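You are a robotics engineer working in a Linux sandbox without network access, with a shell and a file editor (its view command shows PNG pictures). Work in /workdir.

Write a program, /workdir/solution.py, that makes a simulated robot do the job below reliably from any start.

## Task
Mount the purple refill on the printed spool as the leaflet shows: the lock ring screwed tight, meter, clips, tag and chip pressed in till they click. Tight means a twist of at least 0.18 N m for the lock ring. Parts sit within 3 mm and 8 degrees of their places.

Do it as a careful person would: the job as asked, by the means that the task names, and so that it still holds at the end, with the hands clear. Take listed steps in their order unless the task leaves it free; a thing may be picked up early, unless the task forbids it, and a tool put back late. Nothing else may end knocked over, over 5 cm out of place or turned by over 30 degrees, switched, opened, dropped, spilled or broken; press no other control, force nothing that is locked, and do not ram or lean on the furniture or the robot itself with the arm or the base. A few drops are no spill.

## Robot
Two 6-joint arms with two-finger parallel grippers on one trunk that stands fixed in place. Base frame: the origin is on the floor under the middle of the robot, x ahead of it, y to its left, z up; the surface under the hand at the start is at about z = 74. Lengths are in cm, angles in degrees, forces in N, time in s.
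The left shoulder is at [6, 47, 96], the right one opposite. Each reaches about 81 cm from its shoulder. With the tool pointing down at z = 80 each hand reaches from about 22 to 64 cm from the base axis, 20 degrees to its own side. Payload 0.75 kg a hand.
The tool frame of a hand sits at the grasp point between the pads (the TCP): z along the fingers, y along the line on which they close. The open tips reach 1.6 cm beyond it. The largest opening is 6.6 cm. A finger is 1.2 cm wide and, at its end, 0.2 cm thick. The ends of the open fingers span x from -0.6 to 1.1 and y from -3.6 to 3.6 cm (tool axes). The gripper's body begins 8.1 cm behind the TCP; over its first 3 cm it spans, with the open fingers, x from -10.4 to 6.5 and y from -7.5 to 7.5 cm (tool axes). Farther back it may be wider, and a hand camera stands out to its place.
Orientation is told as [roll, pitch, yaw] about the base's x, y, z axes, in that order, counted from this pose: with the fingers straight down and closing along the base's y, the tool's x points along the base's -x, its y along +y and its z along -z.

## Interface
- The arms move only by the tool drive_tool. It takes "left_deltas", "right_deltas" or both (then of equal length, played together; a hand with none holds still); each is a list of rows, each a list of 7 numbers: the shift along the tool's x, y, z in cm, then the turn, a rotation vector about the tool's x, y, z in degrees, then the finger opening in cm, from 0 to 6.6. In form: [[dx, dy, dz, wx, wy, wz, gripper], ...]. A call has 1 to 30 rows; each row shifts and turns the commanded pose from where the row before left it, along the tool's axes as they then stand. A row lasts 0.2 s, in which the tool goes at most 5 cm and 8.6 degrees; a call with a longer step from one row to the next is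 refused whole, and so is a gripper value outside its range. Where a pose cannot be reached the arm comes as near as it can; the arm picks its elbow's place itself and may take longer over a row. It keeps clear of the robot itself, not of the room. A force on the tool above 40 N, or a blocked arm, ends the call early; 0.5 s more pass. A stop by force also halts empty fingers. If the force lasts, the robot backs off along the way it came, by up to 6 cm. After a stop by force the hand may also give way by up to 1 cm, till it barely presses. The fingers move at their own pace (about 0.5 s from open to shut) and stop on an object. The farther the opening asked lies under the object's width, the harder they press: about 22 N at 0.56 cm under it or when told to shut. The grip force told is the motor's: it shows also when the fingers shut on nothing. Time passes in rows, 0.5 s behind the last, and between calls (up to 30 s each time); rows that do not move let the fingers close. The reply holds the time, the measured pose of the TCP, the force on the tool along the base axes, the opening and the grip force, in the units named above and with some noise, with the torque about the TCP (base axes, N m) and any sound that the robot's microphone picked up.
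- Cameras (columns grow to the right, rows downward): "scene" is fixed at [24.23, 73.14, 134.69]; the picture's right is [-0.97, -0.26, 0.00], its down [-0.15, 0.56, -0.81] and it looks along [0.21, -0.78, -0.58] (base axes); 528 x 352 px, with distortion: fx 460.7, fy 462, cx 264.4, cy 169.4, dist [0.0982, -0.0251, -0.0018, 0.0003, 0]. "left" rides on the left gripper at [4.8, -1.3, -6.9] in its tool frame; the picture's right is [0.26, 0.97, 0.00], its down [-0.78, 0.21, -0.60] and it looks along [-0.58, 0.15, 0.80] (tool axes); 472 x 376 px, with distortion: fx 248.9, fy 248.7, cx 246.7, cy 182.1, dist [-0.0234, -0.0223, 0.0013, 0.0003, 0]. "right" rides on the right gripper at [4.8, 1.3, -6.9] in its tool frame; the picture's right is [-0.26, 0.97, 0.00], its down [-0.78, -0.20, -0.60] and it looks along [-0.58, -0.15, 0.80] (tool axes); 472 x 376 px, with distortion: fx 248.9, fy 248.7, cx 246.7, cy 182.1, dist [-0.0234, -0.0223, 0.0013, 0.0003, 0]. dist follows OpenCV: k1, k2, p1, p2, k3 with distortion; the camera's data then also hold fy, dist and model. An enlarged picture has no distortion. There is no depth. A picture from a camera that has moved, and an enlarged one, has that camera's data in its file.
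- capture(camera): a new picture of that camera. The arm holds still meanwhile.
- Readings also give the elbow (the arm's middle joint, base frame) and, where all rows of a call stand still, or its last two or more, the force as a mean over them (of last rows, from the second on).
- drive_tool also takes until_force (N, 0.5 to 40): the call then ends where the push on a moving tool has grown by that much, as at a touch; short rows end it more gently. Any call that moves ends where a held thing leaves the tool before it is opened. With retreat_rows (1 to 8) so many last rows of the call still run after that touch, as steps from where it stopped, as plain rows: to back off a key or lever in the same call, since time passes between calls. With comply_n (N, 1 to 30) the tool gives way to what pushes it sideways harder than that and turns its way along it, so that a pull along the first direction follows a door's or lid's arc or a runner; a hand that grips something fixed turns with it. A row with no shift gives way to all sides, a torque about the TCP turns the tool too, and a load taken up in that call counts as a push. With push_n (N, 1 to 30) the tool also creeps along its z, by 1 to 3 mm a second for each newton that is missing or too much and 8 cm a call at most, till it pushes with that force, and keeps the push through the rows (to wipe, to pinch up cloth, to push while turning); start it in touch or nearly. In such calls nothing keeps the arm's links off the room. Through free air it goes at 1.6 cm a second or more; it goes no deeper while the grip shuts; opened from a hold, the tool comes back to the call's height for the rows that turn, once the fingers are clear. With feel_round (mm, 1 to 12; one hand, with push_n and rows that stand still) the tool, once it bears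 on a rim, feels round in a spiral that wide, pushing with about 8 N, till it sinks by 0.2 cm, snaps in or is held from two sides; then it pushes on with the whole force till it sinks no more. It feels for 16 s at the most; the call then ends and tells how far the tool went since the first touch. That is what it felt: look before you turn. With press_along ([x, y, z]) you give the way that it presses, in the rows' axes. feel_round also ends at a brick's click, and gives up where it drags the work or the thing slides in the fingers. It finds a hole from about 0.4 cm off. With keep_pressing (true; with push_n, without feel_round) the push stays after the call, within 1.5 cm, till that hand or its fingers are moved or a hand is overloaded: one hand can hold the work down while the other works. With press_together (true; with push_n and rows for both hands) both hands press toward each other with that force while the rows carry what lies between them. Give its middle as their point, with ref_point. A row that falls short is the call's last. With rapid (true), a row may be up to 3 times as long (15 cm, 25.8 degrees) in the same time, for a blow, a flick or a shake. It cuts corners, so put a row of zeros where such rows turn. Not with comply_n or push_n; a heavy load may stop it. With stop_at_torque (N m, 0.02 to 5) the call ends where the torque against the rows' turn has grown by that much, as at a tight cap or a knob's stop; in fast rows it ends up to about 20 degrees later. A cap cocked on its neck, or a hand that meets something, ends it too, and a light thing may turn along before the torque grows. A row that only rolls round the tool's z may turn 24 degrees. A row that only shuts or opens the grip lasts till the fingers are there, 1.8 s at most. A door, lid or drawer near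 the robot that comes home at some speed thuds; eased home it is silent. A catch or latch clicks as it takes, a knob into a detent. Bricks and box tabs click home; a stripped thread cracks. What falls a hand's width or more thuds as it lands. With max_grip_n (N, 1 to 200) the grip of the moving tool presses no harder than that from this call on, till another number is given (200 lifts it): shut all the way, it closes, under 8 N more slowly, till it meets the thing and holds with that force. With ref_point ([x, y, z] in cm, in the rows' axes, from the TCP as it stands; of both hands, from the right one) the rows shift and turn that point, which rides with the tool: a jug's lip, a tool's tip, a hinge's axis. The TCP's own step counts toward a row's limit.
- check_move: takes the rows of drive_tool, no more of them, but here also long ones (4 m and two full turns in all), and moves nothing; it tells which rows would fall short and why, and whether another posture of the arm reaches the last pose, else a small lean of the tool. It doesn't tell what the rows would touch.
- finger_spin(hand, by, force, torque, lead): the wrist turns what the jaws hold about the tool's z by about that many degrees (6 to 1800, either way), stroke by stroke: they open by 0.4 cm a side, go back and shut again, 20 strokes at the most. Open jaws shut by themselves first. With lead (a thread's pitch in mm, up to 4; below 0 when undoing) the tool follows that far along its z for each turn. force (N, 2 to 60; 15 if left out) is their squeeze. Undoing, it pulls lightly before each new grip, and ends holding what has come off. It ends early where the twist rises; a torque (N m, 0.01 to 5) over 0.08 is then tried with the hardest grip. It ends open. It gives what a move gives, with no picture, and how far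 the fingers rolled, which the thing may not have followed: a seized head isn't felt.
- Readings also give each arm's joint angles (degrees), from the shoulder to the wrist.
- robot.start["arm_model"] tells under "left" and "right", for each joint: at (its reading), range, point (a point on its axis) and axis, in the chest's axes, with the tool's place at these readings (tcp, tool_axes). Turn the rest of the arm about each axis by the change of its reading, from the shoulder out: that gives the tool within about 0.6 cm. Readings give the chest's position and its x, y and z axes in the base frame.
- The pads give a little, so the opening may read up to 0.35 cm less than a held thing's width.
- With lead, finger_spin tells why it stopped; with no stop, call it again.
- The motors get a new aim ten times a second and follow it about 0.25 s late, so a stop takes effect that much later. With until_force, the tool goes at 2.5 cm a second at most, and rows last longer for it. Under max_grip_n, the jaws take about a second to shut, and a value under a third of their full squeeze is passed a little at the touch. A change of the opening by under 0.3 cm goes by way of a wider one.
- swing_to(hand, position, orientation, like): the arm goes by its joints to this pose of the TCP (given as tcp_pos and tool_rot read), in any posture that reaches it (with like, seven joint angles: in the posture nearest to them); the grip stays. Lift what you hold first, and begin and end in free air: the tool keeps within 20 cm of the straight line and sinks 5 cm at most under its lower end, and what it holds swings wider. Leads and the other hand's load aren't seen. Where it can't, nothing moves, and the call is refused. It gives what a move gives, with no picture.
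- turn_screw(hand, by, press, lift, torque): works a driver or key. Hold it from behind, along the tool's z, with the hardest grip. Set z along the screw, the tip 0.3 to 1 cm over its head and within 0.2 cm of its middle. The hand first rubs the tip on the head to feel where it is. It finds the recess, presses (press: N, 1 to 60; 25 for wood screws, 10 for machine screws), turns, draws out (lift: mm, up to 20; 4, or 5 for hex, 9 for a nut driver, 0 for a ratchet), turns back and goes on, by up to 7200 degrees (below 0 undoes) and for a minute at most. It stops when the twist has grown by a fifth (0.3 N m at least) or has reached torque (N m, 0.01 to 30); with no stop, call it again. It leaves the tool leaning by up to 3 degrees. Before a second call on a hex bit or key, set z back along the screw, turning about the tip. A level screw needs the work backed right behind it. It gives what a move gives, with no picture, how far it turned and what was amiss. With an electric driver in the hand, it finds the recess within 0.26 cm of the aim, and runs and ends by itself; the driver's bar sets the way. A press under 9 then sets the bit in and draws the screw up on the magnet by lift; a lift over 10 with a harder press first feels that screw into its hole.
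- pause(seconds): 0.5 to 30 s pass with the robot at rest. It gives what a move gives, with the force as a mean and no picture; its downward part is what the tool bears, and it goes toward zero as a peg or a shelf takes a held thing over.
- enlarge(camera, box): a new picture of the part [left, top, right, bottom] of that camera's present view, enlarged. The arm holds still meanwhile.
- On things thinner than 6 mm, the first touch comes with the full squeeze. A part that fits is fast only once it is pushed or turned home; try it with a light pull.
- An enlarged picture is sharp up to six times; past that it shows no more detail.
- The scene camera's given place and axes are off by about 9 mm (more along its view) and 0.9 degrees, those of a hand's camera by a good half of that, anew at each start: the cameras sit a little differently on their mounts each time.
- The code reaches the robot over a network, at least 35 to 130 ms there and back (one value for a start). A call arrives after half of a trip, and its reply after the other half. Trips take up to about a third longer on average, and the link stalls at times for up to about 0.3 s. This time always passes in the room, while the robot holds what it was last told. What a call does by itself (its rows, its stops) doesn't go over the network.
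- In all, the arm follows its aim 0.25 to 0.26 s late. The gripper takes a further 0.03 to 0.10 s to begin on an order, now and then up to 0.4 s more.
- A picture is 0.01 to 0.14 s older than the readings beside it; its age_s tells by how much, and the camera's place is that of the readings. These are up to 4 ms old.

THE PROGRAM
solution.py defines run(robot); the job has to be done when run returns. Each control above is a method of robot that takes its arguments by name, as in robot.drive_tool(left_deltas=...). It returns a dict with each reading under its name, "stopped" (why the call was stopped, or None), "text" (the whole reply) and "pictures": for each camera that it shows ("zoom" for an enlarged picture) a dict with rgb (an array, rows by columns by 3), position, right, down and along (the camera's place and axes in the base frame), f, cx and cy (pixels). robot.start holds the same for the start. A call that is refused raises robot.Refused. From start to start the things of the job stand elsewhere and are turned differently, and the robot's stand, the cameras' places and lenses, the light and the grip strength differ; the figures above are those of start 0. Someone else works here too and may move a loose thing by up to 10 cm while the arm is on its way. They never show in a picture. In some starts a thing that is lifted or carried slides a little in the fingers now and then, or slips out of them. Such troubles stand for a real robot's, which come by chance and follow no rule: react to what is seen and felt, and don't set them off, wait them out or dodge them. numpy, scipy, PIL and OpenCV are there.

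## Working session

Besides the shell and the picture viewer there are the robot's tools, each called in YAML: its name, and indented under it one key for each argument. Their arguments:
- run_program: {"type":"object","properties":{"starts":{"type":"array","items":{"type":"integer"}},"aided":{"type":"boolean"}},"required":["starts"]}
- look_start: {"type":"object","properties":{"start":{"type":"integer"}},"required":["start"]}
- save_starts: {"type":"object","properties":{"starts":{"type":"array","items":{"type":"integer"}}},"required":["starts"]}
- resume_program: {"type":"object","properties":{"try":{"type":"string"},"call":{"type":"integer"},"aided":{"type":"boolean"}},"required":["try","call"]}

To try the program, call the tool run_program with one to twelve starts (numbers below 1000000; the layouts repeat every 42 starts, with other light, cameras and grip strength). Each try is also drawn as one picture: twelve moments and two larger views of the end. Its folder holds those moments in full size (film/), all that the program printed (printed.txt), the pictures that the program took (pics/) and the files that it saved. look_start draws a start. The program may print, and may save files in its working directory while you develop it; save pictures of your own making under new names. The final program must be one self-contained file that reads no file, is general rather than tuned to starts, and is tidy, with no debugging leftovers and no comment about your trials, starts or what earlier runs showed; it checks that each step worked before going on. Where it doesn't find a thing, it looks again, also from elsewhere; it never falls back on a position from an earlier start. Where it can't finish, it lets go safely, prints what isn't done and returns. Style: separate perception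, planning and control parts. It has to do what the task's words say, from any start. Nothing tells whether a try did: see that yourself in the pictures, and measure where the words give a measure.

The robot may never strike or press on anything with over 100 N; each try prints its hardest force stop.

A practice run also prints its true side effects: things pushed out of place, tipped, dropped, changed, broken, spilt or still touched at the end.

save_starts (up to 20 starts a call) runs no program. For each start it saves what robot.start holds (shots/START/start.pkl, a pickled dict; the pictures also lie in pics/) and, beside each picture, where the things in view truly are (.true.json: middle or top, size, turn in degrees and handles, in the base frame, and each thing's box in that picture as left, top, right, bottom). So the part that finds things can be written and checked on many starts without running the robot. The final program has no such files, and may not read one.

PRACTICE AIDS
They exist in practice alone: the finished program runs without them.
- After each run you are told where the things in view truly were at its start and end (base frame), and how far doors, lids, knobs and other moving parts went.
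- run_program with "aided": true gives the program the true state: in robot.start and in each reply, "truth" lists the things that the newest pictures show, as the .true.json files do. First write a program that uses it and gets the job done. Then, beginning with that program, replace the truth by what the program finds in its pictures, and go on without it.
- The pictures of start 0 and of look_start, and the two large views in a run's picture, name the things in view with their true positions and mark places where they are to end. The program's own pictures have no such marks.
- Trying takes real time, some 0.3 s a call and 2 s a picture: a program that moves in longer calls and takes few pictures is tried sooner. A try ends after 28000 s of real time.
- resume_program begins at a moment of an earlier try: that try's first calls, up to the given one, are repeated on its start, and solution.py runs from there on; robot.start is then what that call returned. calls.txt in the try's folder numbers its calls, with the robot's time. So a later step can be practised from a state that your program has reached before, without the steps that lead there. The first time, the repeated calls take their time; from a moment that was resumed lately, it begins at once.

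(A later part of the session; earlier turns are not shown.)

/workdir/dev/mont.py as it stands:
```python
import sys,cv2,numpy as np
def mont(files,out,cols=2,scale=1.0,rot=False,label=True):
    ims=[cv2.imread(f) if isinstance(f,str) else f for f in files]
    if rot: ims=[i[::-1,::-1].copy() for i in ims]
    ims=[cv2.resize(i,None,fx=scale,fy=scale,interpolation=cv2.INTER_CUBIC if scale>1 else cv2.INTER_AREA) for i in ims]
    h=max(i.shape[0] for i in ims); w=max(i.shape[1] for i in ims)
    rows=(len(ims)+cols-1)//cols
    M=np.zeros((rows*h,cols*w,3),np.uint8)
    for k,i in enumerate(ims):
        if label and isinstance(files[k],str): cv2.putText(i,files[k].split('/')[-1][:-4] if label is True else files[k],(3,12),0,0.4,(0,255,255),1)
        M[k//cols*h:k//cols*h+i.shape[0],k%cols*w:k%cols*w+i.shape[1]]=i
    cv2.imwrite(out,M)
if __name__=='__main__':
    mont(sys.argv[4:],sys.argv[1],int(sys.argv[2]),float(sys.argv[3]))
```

```bash
cd /workdir && cat src/00_head.py src/10_geometry.py src/20_edges.py src/30_calibration.py
```

```text
"""Mounts a filament refill on a printed spool.

The order is the leaflet's: hub, coil, flange, lock ring, desiccant pod, meter,
two clips, tag and chip. The parts are found by their colours and then placed
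exactly by fitting their edges to enlarged pictures of the hand cameras. The
two spool plates first serve as targets for calibrating both arms.
"""

from dataclasses import dataclass, replace
from typing import Callable

import cv2
import numpy as np

HANDS = ("left", "right")


# ======================================================================
# Geometry. Lengths are in cm, poses are 4 x 4 matrices, angles in degrees
# except for joint angles and rotation vectors, which are in radians.
# ======================================================================

def pose(axes=np.eye(3), origin=(0, 0, 0)):
    matrix = np.eye(4)
    matrix[:3, :3], matrix[:3, 3] = axes, origin
    return matrix


def rotation(vector):
    return cv2.Rodrigues(np.asarray(vector, float))[0]


def rotation_vector(axes):
    return cv2.Rodrigues(np.ascontiguousarray(axes[:3, :3]))[0].ravel()


def turn(axis, angle):
    return pose(rotation(np.eye(3)["xyz".index(axis)] * np.radians(angle)))


def shift(x=0, y=0, z=0):
    return pose(origin=(x, y, z))


def upright(x, y, z, yaw=0):
    return shift(x, y, z) @ turn("z", yaw)


def inverse(matrix):
    return pose(matrix[:3, :3].T, -matrix[:3, :3].T @ matrix[:3, 3])


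def from_twist(twist):
    return pose(rotation(twist[3:]), twist[:3])


def to_twist(matrix):
    return np.r_[matrix[:3, 3], rotation_vector(matrix)]


def difference(a, b):
    """Shift and rotation vector from pose b to pose a, along the base axes."""
    return np.r_[a[:3, 3] - b[:3, 3], rotation_vector(a[:3, :3] @ b[:3, :3].T)]


def displaced(matrix, step):
    return pose(rotation(step[3:]) @ matrix[:3, :3], matrix[:3, 3] + step[:3])


def apply(matrix, points):
    return np.asarray(points, float) @ matrix[:3, :3].T + matrix[:3, 3]


def orthonormal(axes):
    left, _, right = np.linalg.svd(axes)
    return left @ right


def wrap(angle, period=360):
    return (angle + period / 2) % period - period / 2


def yaw_of(matrix):
    return np.degrees(np.arctan2(matrix[1, 0] - matrix[0, 1], matrix[0, 0] + matrix[1, 1]))


def lean_of(matrix):
    return np.degrees(np.arccos(np.clip(matrix[2, 2], -1, 1)))


def gap(a, b):
    """Distance between two poses, seen from above."""
    return np.hypot(*(a[:2, 3] - b[:2, 3]))


def tool_down(heading, tilt=0):
    """The tool pointing down, its camera looking along the heading and its fingers tilted that way."""
    return turn("z", heading) @ turn("y", 180 - tilt)


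class Chain:
    """Kinematics of one arm."""

    JOINTS = [0, 1, 3, 4, 5, 6]
    WRIST = 20.0
    STIFFNESS = np.array([43, 265, 227, 10, 37, 10])
    LEVER = np.array([1, 1, 1, WRIST, WRIST, WRIST])

    def __init__(self, start, hand):
        model = start["arm_model"][hand]
        chest = pose(orthonormal(np.transpose(start["chest axes"])), start["chest position"])
        self.rest = np.radians(model["at"])[self.JOINTS]
        self.limits = np.radians(model["range"])[self.JOINTS].T
        self.points = apply(chest, model["point"])[self.JOINTS]
        axes = np.array(model["axis"])[self.JOINTS] @ chest[:3, :3].T
        self.axes = axes / np.linalg.norm(axes, axis=1)[:, None]
        self.rest_tool = chest @ pose(orthonormal(np.transpose(model["tool_axes"])), model["tcp"])
        self.shoulder = self.points[1]

    def forward(self, joints, with_jacobian=False):
        frame, points, axes = np.eye(4), [], []
        for axis, point, angle in zip(self.axes, self.points, joints - self.rest):
            points.append(apply(frame, point))
            axes.append(frame[:3, :3] @ axis)
            turned = rotation(axis * angle)
            frame = frame @ pose(turned, point - turned @ point)
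        tool = frame @ self.rest_tool
        if not with_jacobian:
            return tool
        return tool, np.c_[np.cross(axes, tool[:3, 3] - np.array(points)), axes].T

    def solve(self, tool, seed):
        """The joint angles near the seed that give this tool pose, whether within their limits or not."""
        joints = np.array(seed, float)
        for _ in range(30):
            now, jacobian = self.forward(joints, True)
            error, jacobian = difference(tool, now) * self.LEVER, jacobian * self.LEVER[:, None]
            if np.abs(error).max() < 1e-3:
                break
            step = np.linalg.solve(jacobian.T @ jacobian + 0.05 * np.eye(6), jacobian.T @ error)
            joints += step * min(1, 0.4 / np.abs(step).max())
        return joints

    def path(self, first, last, count, start=None, end=None):
        """Tool poses along a straight line between two postures, turning as the joints do."""
        path = np.array([self.forward(joints) for joints in np.linspace(first, last, count + 1)])
        start, end = path[0] if start is None else start, path[-1] if end is None else end
        path[:, :3, 3] = np.linspace(start[:3, 3], end[:3, 3], count + 1)
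        return path

    def give(self, joints, force):
        """How far the soft joints give under this force on the tool (N along the base axes)."""
        return self.forward(joints, True)[1][:3].T @ force / 100 / self.STIFFNESS

    def to_wrist(self, tool):
        return apply(tool, [0, 0, -self.WRIST]) - self.shoulder

    def posture(self, tool):
        """The joint angles of the elbow-up posture for a tool that points roughly down."""
        side, wrist = np.sign(self.axes[0, 2]), self.to_wrist(tool)
        waist = side * np.arctan2(wrist[1], wrist[0])
        heading = np.arctan2(-tool[0, 1], tool[1, 1])
        joints = self.solve(tool, [waist, 0.5, 1.3, 0, 1.3, waist - side * heading])
        joints[5] = wrap(joints[5], 2 * np.pi)
        return joints


# ======================================================================
# Perception: pictures, and fitting a part's edges to them.
# An edge is an array of rows (point, tangent) in the part's frame; its
# colour channel is brighter on the left of the tangent.
# ======================================================================

def pale(rgb):
    return rgb.min(-1)


def green(rgb):
    return rgb[..., 1] - (rgb[..., 0] + rgb[..., 2]) / 2


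def warm(rgb):
    return rgb[..., 0] - rgb[..., 2]


def violet(rgb):
    return rgb[..., 2] - rgb[..., 1]


def dark(rgb):
    return -rgb[..., 1]


def black(rgb):
    return dark(rgb) - green(rgb)


def any_colour(rgb):
    """All three channels at once: an edge in them may step either way."""
    return rgb


class Picture:
    """An undistorted picture from a hand's camera, which the arm's calibration places."""

    def __init__(self, data, arm):
        self.rgb = data["rgb"].astype(np.float32)
        self.focal, self.centre = data["f"], np.array([data["cx"], data["cy"]])
        self.size = np.array(self.rgb.shape[1::-1])
        self.arm, self.joints, self.opening = arm, arm.joints, arm.opening
        self.fingers, self.in_the_way, self.channels = (-1, 1), [], {}

    @property
    def camera(self):
        return self.arm.true_tool(self.joints) @ self.arm.mount

    def channel(self, colour):
        if colour not in self.channels:
            self.channels[colour] = cv2.GaussianBlur(colour(self.rgb), (0, 0), 0.8)
        return self.channels[colour]

    def pixels(self, points):
        """Where points given in the camera's frame show."""
        return points[..., :2] / np.maximum(points[..., 2:], 0.1) * self.focal + self.centre

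    def project(self, points):
        return self.pixels(apply(inverse(self.camera), points))

    def ground(self, pixels, height):
        """Where the rays through these pixels meet a level plane."""
        camera, flat = self.camera, (np.asarray(pixels, float) - self.centre) / self.focal
        rays = np.concatenate([flat, np.ones_like(flat[..., :1])], -1) @ camera[:3, :3].T
        return camera[:3, 3] + rays * (height - camera[2, 3]) / np.minimum(rays[..., 2:], -1e-3)

    def holds(self, pixels, margin=3):
        return ((pixels >= margin) & (pixels < self.size - margin)).all(-1)

    def hides(self, points):
        """Which points, given in the camera's frame, lie behind the fingers or a thing in the way."""
        hidden = np.zeros(len(points), bool)
        for side in self.fingers:
            frame = shift(y=-side * self.opening / 2) @ self.arm.mount
            hidden |= behind_faces(frame[:3, 3], apply(frame, points), FINGER_FACES * [1, side, 1, 1])
        for frame, body in self.in_the_way:
            hidden |= behind_body(frame[:3, 3], apply(frame, points), body, 0.06)
        return hidden

    def behind(self, things):
        """This picture, with these things taken to hide what lies behind them."""
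        self.in_the_way = [(inverse(thing.place) @ self.camera, thing.part.body) for thing in things]
        return self


def camera_pose(data):
    return pose(orthonormal(np.transpose([data["right"], data["down"], data["along"]])), data["position"])


def behind_faces(eye, points, faces):
    """Which lines of sight pass through the convex body whose faces are rows (normal, offset)."""
    at_eye, at_points = faces[:, :3] @ eye - faces[:, 3], points @ faces[:, :3].T - faces[:, 3]
    share = at_eye / (at_eye - at_points + 1e-9)
    enters = np.where(at_points < at_eye, share, 0).max(1)
    leaves = np.where(at_points > at_eye, share, 1).min(1)
    return np.maximum(enters, 0) < np.minimum(leaves, 1)


def behind_body(eye, points, body, margin):
    """Which lines of sight pass through a body made of tubes (inner radius, outer radius, foot, top)."""
    hidden, sight = np.zeros(len(points), bool), eye - points
    nearest = -(points[:, :2] * sight[:, :2]).sum(1) / ((sight[:, :2] ** 2).sum(1) + 1e-9)
    for inner, outer, foot, top in body:
        enters, leaves = np.sort(np.clip(([[foot - margin], [top + margin]] - points[:, 2]) / sight[:, 2], 0, 1), 0)
        radii = [np.hypot(*(points + share[:, None] * sight)[:, :2].T)
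                 for share in (enters, leaves, np.clip(nearest, enters, leaves))]
        hidden |= (leaves > enters) & (radii[2] < outer + margin) & (np.maximum(*radii[:2]) > inner - margin)
    return hidden


def line(start, end, count=8):
    start, end = np.array(start, float), np.array(end, float)
    share = np.linspace(0.12, 0.88, count)[:, None]
    return np.c_[start + share * (end - start), np.tile((end - start) / np.linalg.norm(end - start), (count, 1))]


def arc(radius, z, start=0, end=360, count=60):
    angle = np.radians(start + (np.arange(count) + 0.5) * (end - start) / count)
    cos, sin, level = np.cos(angle), np.sin(angle), np.zeros(count)
    return np.c_[radius * cos, radius * sin, level + z, -sin, cos, level]


def rectangle(half_x, half_y, z, count=8):
    corners = [(half_x * i, half_y * j, z) for i, j in ((-1, -1), (1, -1), (1, 1), (-1, 1))]
    return np.concatenate([line(corners[k - 1], corners[k], count) for k in range(4)])


def flipped(edge):
    return edge * [1, 1, 1, -1, -1, -1]


def placed(frame, edge):
    return np.c_[apply(frame, edge[:, :3]), edge[:, 3:] @ frame[:3, :3].T]


def facing(edge, eye):
    """Where the wall under a level edge faces the eye."""
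    return (eye[0] - edge[:, 0]) * edge[:, 4] - (eye[1] - edge[:, 1]) * edge[:, 3] > 0


def edges_in_view(picture, shape, seen):
    """For a shape at the pose `seen` in the camera's frame: channel, points, pixels and normals of its edges."""
    eye = inverse(seen)[:3, 3]
    for colour, edge in shape.edges(eye):
        points = apply(seen, edge[:, :3])
        pixels = picture.pixels(points)
        along = picture.pixels(points + 0.01 * edge[:, 3:] @ seen[:3, :3].T) - pixels
        normals = np.c_[along[:, 1], -along[:, 0]] / (np.linalg.norm(along, axis=1)[:, None] + 1e-12)
        keep = picture.holds(pixels) & ~picture.hides(points) & ~behind_body(eye, edge[:, :3], shape.body[1:], -0.08)
        if keep.any():
            yield colour, edge[keep, :3], pixels[keep], normals[keep]


def find_edges(image, pixels, normals, reach):
    """How far along each normal the image steps up most, and by how much."""
    offsets = np.arange(-reach - 1.5, reach + 1.51, 0.5)
    profile = 0
    for side in (-2, 0, 2):
        grid = pixels[:, None] + offsets[:, None] * normals[:, None] + side * normals[:, None, ::-1] * [1, -1]
        profile = profile + cv2.remap(image, grid.astype(np.float32), None, cv2.INTER_LINEAR,
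                                      borderMode=cv2.BORDER_REPLICATE) / 3
    slope, offsets = profile[:, 2:] - profile[:, :-2], offsets[1:-1]
    if image.ndim == 3:
        slope = np.linalg.norm(slope, axis=2)
    best = np.argmax((slope * np.exp(-0.5 * (offsets / reach) ** 2))[:, 1:-1], 1) + 1
    before, peak, after = (slope[np.arange(len(best)), best + k] for k in (-1, 0, 1))
    fine = 0.25 * np.clip((before - after) / (before - 2 * peak + after - 1e-9), -1, 1)
    return offsets[best] + fine, np.where((peak >= before) & (peak >= after), peak, 0)


@dataclass
class Fit:
    place: np.ndarray
    support: float           # the share of the edges in view that the picture bears out
    coverage: float          # the share of the edges that are in view


def coverage(picture, shape, place):
    seen = inverse(picture.camera) @ place
    total = sum(len(edge) for _, edge in shape.edges(inverse(seen)[:3, 3]))
    return sum(len(points) for _, points, _, _ in edges_in_view(picture, shape, seen)) / total


def refine(picture, shape, guess, spread, reaches=(0.3, 0.15, 0.08, 0.05, 0.05)):
    """Fit a shape's pose to its edges, looking as far as `reaches` for each.

    `spread` is the doubt about the guess: cm along and degrees about the shape's axes.
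    """
    stiffness = 1 / np.r_[spread[:3], np.radians(spread[3:])] ** 2
    camera, estimate, support = inverse(picture.camera), guess, 0.0
    for reach in reaches:
        rows, misses, scales, total = [], [], [], 0
        seen = camera @ estimate
        for colour, points, pixels, normals in edges_in_view(picture, shape, seen):
            inside = apply(seen, points)
            span = max(2.0, reach * picture.focal / inside[:, 2].mean())
            miss, strength = find_edges(picture.channel(colour), pixels, normals, span)
            pull = np.c_[normals, -(normals * inside[:, :2]).sum(1) / inside[:, 2]] @ seen[:3, :3]
            pull *= picture.focal / inside[:, 2:]
            found = strength > EDGE_STRENGTH
            rows.append(np.c_[pull, np.cross(points, pull)][found])
            misses.append(miss[found])
            scales.append(np.full(found.sum(), max(0.5, span / 5)))
            total += len(points)
        if total < 8:
            return Fit(guess, 0.0, 0.0)
        rows, misses, scales = map(np.concatenate, (rows, misses, scales))
        drift, step = to_twist(inverse(guess) @ estimate), np.zeros(6)
        for _ in range(6):
            weights = 0.1 / (scales ** 2 + (misses - rows @ step) ** 2)
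            step = np.linalg.solve(rows.T * weights @ rows + np.diag(stiffness),
                                   rows.T * weights @ misses - stiffness * drift)
        estimate = estimate @ from_twist(step)
        support = (np.abs(misses - rows @ step) < 2.5 * scales).sum() / total
    return Fit(estimate, support, coverage(picture, shape, estimate))


def search(picture, shape, guess, reach, turns=(np.eye(4),), scales=(1,)):
    """Of these turns and distances, the pose within `reach` across the view whose edges lie best on the picture's."""
    camera = picture.camera
    start = inverse(camera) @ guess
    cell = max(2.0, reach * picture.focal / start[2, 3] / 22)
    half = int(reach * picture.focal / start[2, 3] / cell) + 1
    windows, best, most = {}, guess, 0.0
    for turned in turns:
        for scale in scales:
            seen = pose(start[:3, :3], start[:3, 3] * scale) @ turned
            score = np.zeros((2 * half + 1, 2 * half + 1))
            for colour, _, pixels, normals in edges_in_view(picture, shape, seen):
                if colour not in windows:
                    windows[colour] = slope_windows(picture.channel(colour), cell, half)
                column, row = np.round((pixels + 0.5) / cell - 0.5).astype(int).T
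                directions = (normals @ [1, -1j]) ** (2 if colour is any_colour else 1)
                score += np.tensordot(directions.astype(np.complex64), windows[colour][row, column], 1).real
            if score.max() > most:
                row, column = np.unravel_index(score.argmax(), score.shape)
                seen[:2, 3] += np.array([column - half, row - half]) * cell * seen[2, 3] / picture.focal
                best, most = camera @ seen, score.max()
    return best


def slope_windows(image, cell, half):
    """For each cell of the shrunk image, the slopes around it as complex numbers; squared if they may go either way."""
    small = cv2.resize(cv2.GaussianBlur(image, (0, 0), 0.7 * cell), None, fx=1 / cell, fy=1 / cell,
                       interpolation=cv2.INTER_AREA)
    slopes, weak = np.gradient(small, axis=1) + 1j * np.gradient(small, axis=0), 1.5 * EDGE_STRENGTH
    if image.ndim == 3:
        slopes = (slopes ** 2).sum(2) / ((np.abs(slopes) ** 2).sum(2) + weak ** 2)
    else:
        slopes /= np.hypot(np.abs(slopes), weak)
    slopes = np.pad(slopes.astype(np.complex64), (half, half + 1))
    return np.lib.stride_tricks.sliding_window_view(slopes, (2 * half + 1, 2 * half + 1))


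# ======================================================================
# Perception: calibrating joints and hand cameras from what the cameras see.
# ======================================================================

def fit_mount(arm, picture):
    """Where the camera sits on the hand, from a picture of the fingertips, and how well that fits."""
    picture.fingers, shape = (), fingertips(picture.opening)
    tips = search(picture, shape, arm.tool @ shift(*TIP), 1.2, scales=np.arange(0.84, 1.17, 0.02))
    fit = refine(picture, shape, tips, [0.3, 0.3, 0.3, 0.3, 0.3, 0.6], (0.15, 0.08, 0.04, 0.03, 0.03))
    return shift(*TIP) @ inverse(fit.place) @ picture.camera, fit.support


class Calibration:
    """Joint offsets and camera mounts under which all sightings of the level plates agree."""

    ARM_SPREAD = np.r_[np.radians([1, 1, 1, 2.5, 2.5, 2.5]), [0.08] * 3, [0.6] * 3, np.radians([0.5] * 3)]
    SIGHTING_SPREAD = np.r_[0.04, 0.04, 0.04, np.radians([0.2, 0.2, 0.12])]
    MOUNT_SPREAD = np.r_[0.01, 0.01, 0.02, np.radians([0.5, 0.5, 0.2])]

    def __init__(self, arms):
        self.arms, self.table = arms, TABLE
        self.sightings, self.mounts, self.landmarks = [], [], {}

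    def add_mount(self, arm, mount):
        self.mounts.append((arm, mount))

    def add_sighting(self, picture, landmark, place):
        self.sightings.append((picture.arm, picture.joints, landmark, inverse(picture.camera) @ place))
        self.landmarks.setdefault(landmark, np.r_[place[:2, 3], yaw_of(place)])

    def place_of(self, landmark):
        x, y, yaw = self.landmarks[landmark]
        return upright(x, y, self.table, yaw)

    def error_of(self, sighting):
        arm, joints, landmark, seen = sighting
        return difference(arm.true_tool(joints) @ arm.mount @ seen, self.place_of(landmark)) / self.SIGHTING_SPREAD

    def is_sound(self, arm):
        """Whether this arm has sightings enough, and nearly all of them agree."""
        agree = [np.abs(self.error_of(sighting)).max() < 6 for sighting in self.sightings if sighting[0] is arm]
        return sum(agree) >= max(5, 0.75 * len(agree)) and any(owner is arm for owner, _ in self.mounts)

    def solve(self):
        values = np.concatenate([arm.corrections for arm in self.arms] + [[self.table], *self.landmarks.values()])
        for tolerance in (np.inf, np.inf, 6, 4, 3):
            misfit = self._misfit(values)
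            slopes = np.transpose([self._misfit(values + 1e-4 * unit) - misfit for unit in np.eye(len(values))]) / 1e-4
            weights = 1 / np.sqrt(1 + (misfit / tolerance) ** 2)
            values = values - np.linalg.lstsq(slopes * weights[:, None], misfit * weights, rcond=None)[0]
        self._misfit(values)

    def _misfit(self, values):
        misfit = []
        for arm in self.arms:
            arm.correct(values[:15])
            misfit.append(values[:15] / self.ARM_SPREAD)
            values = values[15:]
        self.table = values[0]
        self.landmarks = dict(zip(self.landmarks, values[1:].reshape(-1, 3)))
        misfit.append([(self.table - TABLE) / 0.1])
        for arm, mount in self.mounts:
            misfit.append(to_twist(shift(*-TIP) @ arm.mount @ inverse(mount) @ shift(*TIP)) / self.MOUNT_SPREAD)
        return np.concatenate(misfit + [self.error_of(sighting) for sighting in self.sightings])
```

```bash
cd /workdir; cat dev/dev.py dev/all.py dev/n.sh dev/sub.py dev/build.sh
```

```text
# ---------------------------------------------------------------- dev helpers
import pickle, time, sys, traceback, os, functools
np.set_printoptions(precision=2, suppress=True, linewidth=190)
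NAMES = {'hub':'spool hub', 'coil':'refill coil', 'flange':'spool flange', 'pod':'desiccant pod', 'lock ring':'lock ring',
         'meter':'humidity meter', 'clip':'filament clip', 'tag':'material tag', 'chip':'colour chip'}
PARTS = {NAMES[p.name]: p for p in (HUB, COIL, FLANGE, RING, POD, METER, CLIP, TAG, CHIP)}
ROBOT = None; NOTES = None; JOB = None; BASE = 0
def note(*a):
    if NOTES: print(f'#{ROBOT.n()}', *a, file=NOTES)
class Log:
    def __init__(s, robot):
        s.r = robot; s.start = robot.start; s.Refused = robot.Refused; s.log = [('start', {}, robot.start)]; s.last = robot.start; s.seen = robot.start.get('truth', []); s.t = 0
    def __getattr__(s, name):
        def call(**k):
            r = getattr(s.r, name)(**k); c = dict(r); s.t = r.get('time_s', s.t)
            if 'time_s' in r: s.last = r
            if r.get('pictures'):
                c['pictures'] = {a: dict(p, rgb=cv2.imencode('.jpg', p['rgb'], [cv2.IMWRITE_JPEG_QUALITY, 30])[1]) for a, p in r['pictures'].items()}
                s.seen = r.get('truth', [])
                if JOB: c['corrections'] = [a.corrections for a in JOB.arms]
            s.log.append((name, k, c))
            extra = [l for l in r.get('text', '').split('\n') if l and (not l.startswith(('time_s', 'left_', 'right_', 'chest', 'taken', 'truth')) and 'times; it has' not in l and 'joints allow' not in l or 'out of reach' in l)]
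            if name == 'drive_tool' and JOB:
                for h in JOB.hands.values():
                    if h.held and r[h.arm.hand + '_gripper_force'] < 12: note('   slack', r[h.arm.hand + '_gripper_force'], r[h.arm.hand + '_opening'])
            if extra and not (name == 'check_move' and 'short' not in r['text']): note('   !!', name, str(extra)[:330])
            return r
        return call
    def save(s): pickle.dump(s.log, open('log.pkl', 'wb'))
    def n(s): return len(s.log) - 1 + BASE
def fmt(T):
    U = T if T[2, 2] > 0 else T @ turn('y', 180)
    return '(%.2f %.2f %.2f y%.1f l%.1f)' % (*T[:3, 3], yaw_of(U), lean_of(U))
def err(a, b):
    d = difference(a, b); return np.r_[d[:3], np.degrees(d[3:])]
def overlay(p, model, X, sc=1.2):
    im = cv2.resize(p.rgb.astype(np.uint8)[..., ::-1].copy(), None, fx=sc, fy=sc, interpolation=cv2.INTER_CUBIC)
    if model:
      for j, (c, _, px, _) in enumerate(edges_in_view(p, model, inverse(p.camera) @ X)):
        for u in px: cv2.circle(im, tuple(int(v) for v in ((u + .5) * sc - .5) * 16), 14, [(0, 0, 255), (0, 255, 255), (255, 255, 0), (255, 0, 255)][j % 4], -1, cv2.LINE_AA, 4)
    return im
def truth_layout(T):
    L = Layout(); todo = L.spool + L.loose
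    for t in T:
        if t['name'] in PARTS:
            th = [x for x in todo if x.part is PARTS[t['name']] and x.place is None][0]; th.place = upright(*t['centre'][:2], 74, t['yaw'] + 15 * (t['name'] == 'lock ring'))
    px, py = ([t['centre'][:2] for t in T if t['name'] == 'blue pulley'] + [(45, 45)])[0]
    L.set_mat((GRID[..., 0] > px - 18) & (GRID[..., 0] < px + 21) & (GRID[..., 1] > py - 60) & (GRID[..., 1] < py - 2)); return L
def dump(obj, name):
    class P(pickle.Pickler):
        def persistent_id(s, o):
            if isinstance(o, Part): return ('part', o.name)
            if isinstance(o, Grip): return ('grip', [(p.name, p.grips.index(o)) for p in PARTS.values() if o in p.grips][0])
            if isinstance(o, Seat): return ('seat', SEATS.index(o))
            if isinstance(o, Log): return ('robot',)
            if type(o).__name__ in ('Arm', 'Hand', 'Layout', 'Thing', 'Chain', 'Calibration', 'Job', 'Scout'):
                k = id(o)
                if k not in s.ids: s.ids[k] = o; s.todo.append(o)
                return ('obj', type(o).__name__, k)
    with open(name, 'wb') as f:
        p = P(f); p.ids = {}; p.todo = []; p.dump(obj)
        while p.todo:
            o = p.todo.pop(); p.dump((id(o), o.__dict__))
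def undump(name, robot):
    objs = {}
    class U(pickle.Unpickler):
        def persistent_load(s, k):
            if k[0] == 'part': return PARTS[NAMES[k[1]]]
            if k[0] == 'grip': return PARTS[NAMES[k[1][0]]].grips[k[1][1]]
            if k[0] == 'seat': return SEATS[k[1]]
            if k[0] == 'robot': return robot
            if k[2] not in objs: objs[k[2]] = object.__new__(globals()[k[1]])
            return objs[k[2]]
    with open(name, 'rb') as f:
        u = U(f); obj = u.load()
        try:
            while 1:
                k, d = u.load(); objs[k].__dict__.update(d)
        except EOFError: pass
    return obj
def vs_truth(part, X):
    T = [t for t in ROBOT.seen if t['name'] == NAMES.get(part.name)]
    if not T: return ''
    c = apply(X, [0, 0, part.height / 2]); t = min(T, key=lambda t: np.hypot(*(c[:2] - t['centre'][:2])))
    dy = wrap(yaw_of(X) - t['yaw'] - 15 * (part is RING), part.symmetry) if part.symmetry else 0
    return 'T[%.2f %.2f %.2f y%.0f tilt%s]' % (*(c[:2] - t['centre'][:2]), X[2, 3] - t['foot_top_z'][0], dy, t['tilt'])
def install():
    g = globals(); rf = refine
    def refine_(picture, shape, guess, spread, *a):
        f = rf(picture, shape, guess, spread, *a); fr = sys._getframe(1)
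        if fr.f_code.co_name == 'find_held': return f
        while fr.f_code.co_name in ('find_upright', 'find_free', 'recognise', 'w'): fr = fr.f_back
        who = fr.f_code.co_name
        note(' ', who, shape.name, 's%.2f c%.2f' % (f.support, f.coverage), fmt(f.place), err(f.place, guess) if who in ('check_hold', 'follow', 'check_seat') else '', vs_truth(shape, f.place))
        cv2.imwrite(f'o/{ROBOT.n():04d}_{who}_{shape.name.split()[-1]}.jpg', overlay(picture, shape, f.place), [cv2.IMWRITE_JPEG_QUALITY, 85]); return f
    g['refine'] = refine_
    fh = find_held
    def find_held_(picture, part, tool, hold):
        f = fh(picture, part, tool, hold)
        note('  check_hold', part.name, 's%.2f c%.2f' % (f.support, f.coverage), fmt(f.place), err(f.place, tool @ hold), vs_truth(part, f.place), 'open %.2f' % picture.opening)
        cv2.imwrite(f'o/{ROBOT.n():04d}_check_hold_{part.name.split()[-1]}.jpg', overlay(picture, part, f.place), [cv2.IMWRITE_JPEG_QUALITY, 85]); return f
    g['find_held'] = find_held_
    def hook(cls, name, before=None, after=None):
        fn = getattr(cls, name)
        @functools.wraps(fn)
        def w(s, *a, **k):
            if before: note(name, before(s, *a, **k))
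            r = fn(s, *a, **k)
            if after: note(' ', name, after(s, r, *a, **k))
            return r
        setattr(cls, name, w)
    F = lambda h: np.array(ROBOT.last[h.arm.hand + '_ft_force'])
    hook(Hand, 'take', lambda s, th, tr: f'{th.part.name} {s.arm.hand} final={tr.final} w={tr.grip.width} from {fmt(th.place @ tr.grasp)} to {fmt(tr.goal @ tr.grasp)} t={ROBOT.t:.0f}')
    hook(Hand, 'descend', None, lambda s, r, goal, *a: err(s.arm.tool, goal))
    hook(Hand, 'grab', None, lambda s, r, th, grip, gr: 'opening %.2f/%.2f' % (s.arm.opening, grip.width))
    hook(Hand, 'lower', None, lambda s, r, base, p, hs: f'{np.array(hs)} -> {r:.2f} {err(s.held.place, base.place @ p)[[0, 1, 3, 4, 5]]} F{F(s)}')
    hook(Hand, 'push_home', lambda s, *a: '')
    hook(Hand, 'put_down', lambda s, p: fmt(p))
    hook(Hand, 'turn_ring', None, lambda s, r, ring: r)
    hook(Arm, 'lean', None, lambda s, r, f, *a: f"{f} J6 {np.degrees(s.joints[5]):.0f} Tz {s.twist:.2f} z {s.tool[2, 3]:.2f} F{np.array(ROBOT.last[s.hand + '_ft_force'])}")
    hook(Scout, 'calibrate', None, lambda s, r: ' '.join(str(np.degrees(h.arm.corrections[:6])) for h in s.hands))
    hook(Scout, 'survey', lambda s, *a, **k: '')
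    hook(Calibration, 'is_sound', None, lambda s, r, arm: [round(float(np.abs(s.error_of(x)).max()), 1) for x in s.sightings if x[0] is arm])
    sc = Job.succeeds
    def succeeds(s, name, step, arguments):
        dump(s, f'st_{ROBOT.n()}.pkl'); note('STEP', name, 't=%.0f' % ROBOT.t); return sc(s, name, step, arguments)
    Job.succeeds = succeeds
    def print_(*a):
        note('PRINT', *a)
        if not str(a[0]).startswith('Done'): sys.stdout.write(f'#{ROBOT.n()} ' + ' '.join(map(str, a))[:200] + '\n')
    g['print'] = lambda *a, **k: __import__('builtins').print(*a, **k) if k else print_(*a)
def dev_run(robot, body):
    global ROBOT, NOTES
    ROBOT = robot = Log(robot); NOTES = open('notes.txt', 'w', buffering=1); os.makedirs('o', exist_ok=True); install()
    try: body(robot)
    except Exception:
        traceback.print_exc(file=NOTES); sys.stdout.write(traceback.format_exc()[-400:])
    finally:
        robot.save(); sys.stdout.write('t=%.0f calls=%d\n' % (robot.t, robot.n()))
def whole(robot):
    global JOB
    JOB = Job(robot); JOB.run()
def resumed(path, skip):
    """continue the job from a state file, skipping so many steps"""
    def body(robot):
        global JOB, BASE
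        BASE = int(path.split('_')[-1][:-4]); JOB = undump('/workdir/runs/' + path, robot)
        st = Job.steps; Job.steps = lambda s: list(st(s))[skip:]; JOB.run()
    return body
def run(robot): dev_run(robot, whole)
#!/bin/bash
# n.sh run from to [grep -v pattern]
awk -v a=$2 -v b=$3 '{n=substr($1,2)+0} n>=a && n<=b' /workdir/runs/$1/notes.txt | grep -vE "${4:-^$}" | sed 's/  */ /g; s/\[ /[/g' | cut -c1-${W:-150}
def sub(p,*pairs):
    s=open('/workdir/src/'+p).read()
    for a,b in zip(pairs[::2],pairs[1::2]):
        assert s.count(a)==1,(p,a,s.count(a)); s=s.replace(a,b)
    open('/workdir/src/'+p,'w').write(s)
#!/bin/bash
# build.sh [extra files]: src/*.py plus extras -> solution.py
cd /workdir; cat src/*.py "$@" > solution.py; python -m py_compile solution.py && rm -rf __pycache__
```

```bash
cd /workdir && echo "== 12"; dev/n.sh 025_start12 0 60; echo "== 2"; dev/n.sh 025_start2 150 260 'identify'
```

```text
== 12
#0 STEP the calibration t=0
#0 survey 
#4 identify hub s0.77 c0.85 (51.73 3.84 73.87 y-7.8 l0.6) T[0.05 -1.83 -0.13 y-4 tilt0]
#4 identify flange s0.52 c0.99 (51.71 3.84 73.90 y-7.8 l0.7) T[16.02 28.95 -0.10 y-93 tilt0]
#43 PRINT Trouble with the calibration: found no flange.
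#43 survey 
#47 identify hub s0.78 c0.85 (51.68 3.83 73.80 y-7.8 l0.6) T[0.01 -1.84 -0.20 y-4 tilt0]
#47 identify flange s0.52 c0.99 (51.67 3.83 73.82 y-7.8 l0.7) T[15.97 28.94 -0.18 y-93 tilt0]
== 2
#152 descend [0.05 -0.02 -0.17 -0.07 -0.06 -0.04]
#153 grab opening 5.68/5.75
#154 check_hold flange s0.78 c0.77 (47.19 -16.83 74.06 y3.5 l0.5) [0. 0.01 -0.01 -0.11 0.05 0.02] T[-0.11 -0.13 0.06 y-0 tilt0] open 5.68
#156 check_hold flange s0.78 c0.77 (47.13 -16.82 75.45 y3.7 l0.6) [0. 0. 0. -0.03 0.02 0.03] T[-0.07 -0.12 0.05 y-0 tilt0] open 5.68
#162 locate hub s1.00 c0.04 (35.94 4.13 74.07 y-100.8 l0.0) T[-0.07 -0.17 0.07 y-11 tilt0]
#166 check_hold flange s0.80 c0.76 (35.89 4.27 82.79 y-100.8 l0.2) [-0.01 -0. -0. 0. 0.01 0.01] T[-0.01 -0.23 -0.01 y0 tilt0] open 5.68
#167 follow hub s0.50 c0.13 (35.90 4.08 74.06 y-100.8 l0.0) [-0.04 -0.05 -0. 0.01 -0.01 0. ] T[-0.10 -0.22 0.06 y-11 tilt0]
#168 descend [0.04 -0.03 0.14 -0.34 0.06 -0.3 ]
#169 check_hold flange s0.79 c0.76 (35.94 4.04 82.50 y-101.1 l0.3) [0. 0. 0. -0.01 0. -0.01] T[-0.06 -0.26 0.00 y-0 tilt0] open 5.68
#170 follow hub s0.59 c0.14 (35.92 4.11 74.07 y-100.8 l0.0) [0.02 0.03 0. -0. 0. -0. ] T[-0.08 -0.19 0.07 y-11 tilt0]
#171 descend [0.01 -0.02 0.23 0.03 -0.13 -0.08]
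#172 lower [2.1 1.95] -> 2.88 [0.07 0.22 0.75 -0.08 -0.06] F[0.5 0.6 0.6]
#173 !! drive_tool ['the right tool went since the first touch: [0.23, 0.1, -0.25]']
#174 lower [1.41 0.71 -0.1 ] -> 2.07 [0.35 0.42 1.2 -0.77 -0.15] F[-1.3 -1.3 8.6]
#176 check_hold flange s0.79 c0.76 (35.64 3.65 81.10 y-99.9 l5.3) [0.08 0.04 0.03 2.69 -5.95 1.02] T[-0.02 -0.16 0.80 y0 tilt5] open 5.68
#177 follow hub s0.23 c0.15 (35.88 4.11 74.07 y-100.8 l0.0) [-0.04 0. 0. -0. -0.02 -0. ] T[-0.43 -0.39 0.07 y-9 tilt0]
#180 descend [-0.01 0. 0.73 0.64 0.41 -0.05]
#181 check_hold flange s0.79 c0.76 (35.89 4.13 83.09 y-100.8 l0.8) [-0. -0. 0. 0.04 -0.02 0. ] T[-0.00 -0.18 0.09 y0 tilt1] open 5.68
#182 follow hub s0.20 c0.15 (36.09 4.21 74.08 y-100.8 l0.0) [0.17 0.1 0.02 -0.02 0.03 -0. ] T[-0.21 -0.29 0.08 y-9 tilt0]
#187 descend [-0.01 -0.05 -0.06 -0.74 -0.43 -0.3 ]
#189 lower [2.1 1.95] -> 2.38 [-0.04 0.23 0.66 -0.47 0.16] F[0.5 2.1 12. ]
#190 !! drive_tool ['the right tool went since the first touch: [0.21, 0.47, -0.43]']
#191 lower [1.23 0.53 -0.1 ] -> 1.90 [0.17 0.73 1.73 -0.84 -0.08] F[5. 5.9 12.3]
#193 check_hold flange s0.76 c0.80 (35.31 3.85 81.09 y-98.6 l10.6) [0.17 0.07 0.03 4.2 -11.45 1.57] T[0.01 -0.18 1.69 y-1 tilt11] open 5.68
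#194 follow hub s0.51 c0.15 (36.02 4.29 74.07 y-100.7 l0.0) [0.1 0.18 0.01 -0.04 0.03 0.02] T[-0.08 -0.21 0.07 y-7 tilt0]
#195 PRINT Trouble with the flange: the hand did not get where it was sent.
#195 put_down (42.00 -14.00 74.06 y-100.7 l0.0)
#199 check_hold flange s0.78 c0.80 (42.03 -14.23 75.91 y-99.0 l0.8) [-0. -0. -0. -0.07 0.09 0.02] T[-0.08 -0.23 0.21 y0 tilt1] open 5.68
#204 descend [0.09 -0. 0.07 -0.2 -0.11 -0.18]
#207 locate flange s0.86 c0.87 (41.96 -13.73 74.03 y-100.6 l0.0) T[-0.14 -0.23 0.03 y-1 tilt0]
#207 survey 
#240 locate hub s0.67 c0.40 (35.90 4.24 74.11 y-95.2 l0.2) T[-0.21 -0.26 0.11 y-1 tilt0]
#243 take flange right final=True w=5.75 from (41.97 -13.63 76.25 y-10.5 l10.0) to (35.86 4.24 80.81 y-5.2 l10.1) t=299
#245 locate flange s0.90 c1.00 (41.91 -13.74 74.06 y-100.4 l0.1) T[-0.19 -0.24 0.06 y-0 tilt0]
#248 locate flange s0.87 c0.85 (41.92 -13.76 74.05 y-100.5 l0.1) T[-0.19 -0.26 0.05 y-1 tilt0]
#253 descend [-0.02 -0.13 0.04 -0.2 0.27 -0.28]
#254 grab opening 5.60/5.75
#255 check_hold flange s0.84 c0.75 (41.88 -13.92 74.06 y-100.5 l0.1) [-0. -0. 0.01 -0.04 -0.02 0. ] T[-0.12 -0.22 0.06 y-1 tilt0] open 5.60
#257 check_hold flange s0.82 c0.75 (41.89 -13.88 75.60 y-100.5 l0.2) [-0. 0. -0. -0.02 0.01 -0. ] T[-0.21 -0.28 -0.00 y-0 tilt0] open 5.60
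```

```bash
cd /workdir && dev/n.sh 025_start12 0 2000 | tail -5; ls runs/025_start12 runs/025_start12/pics | head -40; sed -n 1,50p runs/025_start12/calls.txt | cut -c1-150; echo "== 2"; dev/n.sh 025_start2 260 420 'identify|check_hold|follow' | head -60
```

```text
#228 identify hub s0.77 c0.85 (51.67 3.90 73.86 y-7.7 l0.6) T[-0.01 -1.77 -0.14 y-4 tilt0]
#228 identify flange s0.52 c0.99 (51.65 3.91 73.89 y-7.8 l0.7) T[15.95 29.01 -0.11 y-93 tilt0]
#268 PRINT Trouble with the calibration: found no flange.
#268 STEP clearing the hands t=322
#269 PRINT Not done: the calibration, the hub, the coil, the flange, the lock ring, screwing the lock ring tight, the pod, the meter, the clip, the cl
runs/025_start12:
calls.txt
film
film.png
log.pkl
notes.txt
o
pics
printed.txt
solution.py
st_0.pkl
st_268.pkl

runs/025_start12/pics:
000_left.json
000_left.png
000_right.json
000_right.png
000_scene.json
000_scene.png
003_zoom.json
003_zoom.png
004_zoom.json
004_zoom.png
007_zoom.json
007_zoom.png
009_zoom.json
009_zoom.png
011_zoom.json
011_zoom.png
015_zoom.json
015_zoom.png
017_zoom.json
017_zoom.png
021_zoom.json
021_zoom.png
023_zoom.json
023_zoom.png
026_zoom.json
026_zoom.png
1 2.0 s drive_tool
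2 3.3 s drive_tool
3 3.4 s enlarge
4 3.6 s enlarge
5 5.7 s drive_tool
6 5.8 s enlarge
7 8.0 s drive_tool
8 8.1 s enlarge
9 9.8 s drive_tool
10 9.9 s enlarge
11 11.2 s drive_tool
12 13.4 s drive_tool
13 13.5 s enlarge
14 15.3 s drive_tool
15 15.3 s enlarge
16 17.9 s drive_tool
17 20.2 s drive_tool
18 20.3 s enlarge
19 22.0 s drive_tool
20 22.1 s enlarge
21 24.4 s drive_tool
22 24.5 s enlarge
23 26.2 s drive_tool
24 26.3 s enlarge
25 28.7 s drive_tool
26 31.1 s drive_tool
27 31.2 s enlarge
28 32.9 s drive_tool
29 33.0 s enlarge
30 35.9 s drive_tool
31 38.6 s drive_tool
32 38.7 s enlarge
33 40.4 s drive_tool
34 40.5 s enlarge
35 42.6 s drive_tool
36 42.7 s enlarge
37 44.5 s drive_tool
38 44.6 s enlarge
39 46.3 s drive_tool
40 48.6 s drive_tool
41 48.7 s enlarge
42 50.4 s drive_tool
43 50.5 s enlarge
44 52.9 s drive_tool
45 55.3 s drive_tool
46 55.4 s enlarge
47 55.6 s enlarge
48 57.9 s drive_tool
49 58.0 s enlarge
50 60.1 s drive_tool
== 2
#261 locate hub s0.93 c0.08 (36.03 4.29 74.00 y-98.2 l0.0) T[-0.07 -0.20 0.00 y-4 tilt0]
#268 descend [-0.02 0.05 0.18 0. -0. -0.11]
#275 descend [-0. 0.01 -0.81 -0.18 0. 0.1 ]
#277 lower [2.1 1.95] -> 2.04 [0.05 0.12 0.19 -0.15 -0.13] F[2. 4. -0.2]
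#280 lower [1.34 0.64 -0.1 ] -> 0.27 [0.07 0.16 0.51 0. 0.07] F[0.3 0.7 1.2]
#285 locate flange s0.81 c0.80 (36.20 4.51 78.65 y-97.9 l0.6) T[0.00 -0.08 0.15 y0 tilt1]
#286 check_seat flange s0.78 c0.83 (36.20 4.51 78.67 y-97.9 l0.8) [-0. 0. 0.02 -0.22 0.1 0.02] T[0.00 -0.08 0.17 y0 tilt1]
#286 PRINT Done: the flange.
#286 STEP the lock ring t=343
#289 take lock ring left final=True w=5.9 from (23.90 -6.18 76.06 y-5.9 l0.0) to (36.37 4.42 82.60 y-37.9 l0.6) t=346
#289 PRINT Trouble with the lock ring: there is no way to look at the lock ring.
#289 survey 
#313 locate flange s0.64 c0.90 (36.00 4.36 78.71 y-98.2 l0.5) T[-0.20 -0.24 0.21 y-0 tilt1]
#315 take lock ring left final=True w=5.9 from (24.08 -6.22 76.06 y-5.9 l0.0) to (35.98 4.17 82.63 y-98.2 l0.3) t=368
#315 PRINT Trouble with the lock ring: there is no way to look at the lock ring.
#315 survey 
#328 locate flange s0.66 c0.88 (35.97 4.34 78.77 y-98.1 l0.5) T[-0.23 -0.25 0.27 y-0 tilt1]
#330 take lock ring left final=True w=5.9 from (23.95 -6.26 76.06 y-6.1 l0.0) to (35.95 4.16 82.69 y-98.1 l0.3) t=378
#330 PRINT Trouble with the lock ring: there is no way to look at the lock ring.
#330 survey 
#354 locate flange s0.67 c0.88 (36.00 4.39 78.70 y-98.1 l0.5) T[-0.20 -0.21 0.20 y-0 tilt1]
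#356 take lock ring left final=True w=5.9 from (24.12 -6.19 76.06 y-5.9 l0.0) to (35.98 4.20 82.63 y-98.2 l0.2) t=400
#356 PRINT Trouble with the lock ring: there is no way to look at the lock ring.
#356 survey 
#369 locate flange s0.66 c0.88 (35.99 4.36 78.73 y-98.2 l0.5) T[-0.21 -0.23 0.23 y-0 tilt1]
#371 take lock ring left final=True w=5.9 from (23.94 -6.19 76.06 y-6.1 l0.0) to (35.97 4.18 82.66 y-98.2 l0.3) t=410
#371 PRINT Trouble with the lock ring: there is no way to look at the lock ring.
#371 survey 
#385 locate flange s0.67 c0.88 (36.00 4.40 78.73 y-98.0 l0.5) T[-0.20 -0.20 0.23 y0 tilt1]
#387 take lock ring left final=True w=5.9 from (23.92 -6.22 76.06 y-5.9 l0.0) to (35.97 4.21 82.66 y-98.0 l0.3) t=420
#387 PRINT Trouble with the lock ring: there is no way to look at the lock ring.
#387 STEP clearing the hands t=420
#388 PRINT Not done: the lock ring, screwing the lock ring tight, the pod, the meter, the clip, the clip, the tag, the chip.
```

```bash
cd /workdir && python dev/mont.py /tmp/m.jpg 3 1.0 runs/025_start12/pics/000_scene.png runs/025_start12/pics/013_zoom.png runs/025_start12/pics/015_zoom.png runs/025_start12/pics/026_zoom.png runs/025_start12/pics/027_zoom.png runs/025_start12/pics/029_zoom.png 2>&1 | tail -3; ls runs/025_start12/pics | sed -n 1,60p | grep png | tr '\n' ' '; cat dev/lib.py | head -70
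```

```text
         ~~~~~~~~~~^^^^^^^^^^^^^^^^^^^^^^^^^^^^^^^^^^^^^^^^^^^^^^^^^^^^^^^^^^^^^^^^^^^^^^^^^^^^^^^^^^^^^^^
cv2.error: OpenCV(4.12.0) /io/opencv/modules/imgproc/src/resize.cpp:4208: error: (-215:Assertion failed) !ssize.empty() in function 'resize'

000_left.png 000_right.png 000_scene.png 003_zoom.png 004_zoom.png 007_zoom.png 009_zoom.png 011_zoom.png 015_zoom.png 017_zoom.png 021_zoom.png 023_zoom.png 026_zoom.png 028_zoom.png 032_zoom.png 034_zoom.png 038_zoom.png 040_zoom.png 042_zoom.png 045_zoom.png 048_zoom.png 051_zoom.png 054_zoom.png 055_zoom.png 058_zoom.png 060_zoom.png 063_zoom.png 066_zoom.png 069_zoom.png 073_zoom.png import glob,sys
exec(''.join(open(f).read() for f in sorted(glob.glob('/workdir/src/*.py')))+open('/workdir/dev/dev.py').read())
from mont import mont
def load(run): return pickle.load(open(f'/workdir/runs/{run}/log.pkl','rb'))
class Fake:
    def __init__(s,start): s.start=start
def replay(run,only=None):
    """yields (index, name, args, reply, arms, picture or None)"""
    L=load(run); rb=Fake(L[0][2]); arms={h:Arm(rb,h) for h in HANDS}; last=L[0][2]
    pngs=sorted(glob.glob(f'/workdir/runs/{run}/pics/*_zoom.png'),key=lambda f:int(os.path.basename(f).split('_')[0])); zooms=[i for i,e in enumerate(L) if e[0]=='enlarge']
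    assert len(pngs)==len(zooms),(len(pngs),len(zooms))
    for i,(n,k,r) in enumerate(L):
        p=None
        if 'left_tcp_pos' in r: last=r
        if only is not None and i not in only: continue
        for a in arms.values(): a.read(last)
        if 'corrections' in r:
            for a,c in zip(arms.values(),r['corrections']): a.correct(c)
        if n=='enlarge':
            d=dict(r['pictures']['zoom'])
            f=pngs[zooms.index(i)]
            d['rgb']=cv2.imread(f)[...,::-1] if os.path.exists(f) else cv2.imdecode(d['rgb'],1)
            import copy; p=Picture(d,copy.copy(arms.get(k['camera'])))
        yield i,n,k,r,arms,p
```

```bash
cd /workdir && P=runs/025_start12/pics; python dev/mont.py /tmp/m.jpg 3 0.9 $P/000_scene.png $P/015_zoom.png $P/017_zoom.png $P/026_zoom.png $P/028_zoom.png $P/040_zoom.png 2>&1 | tail -3
```

```text
(no output)
```

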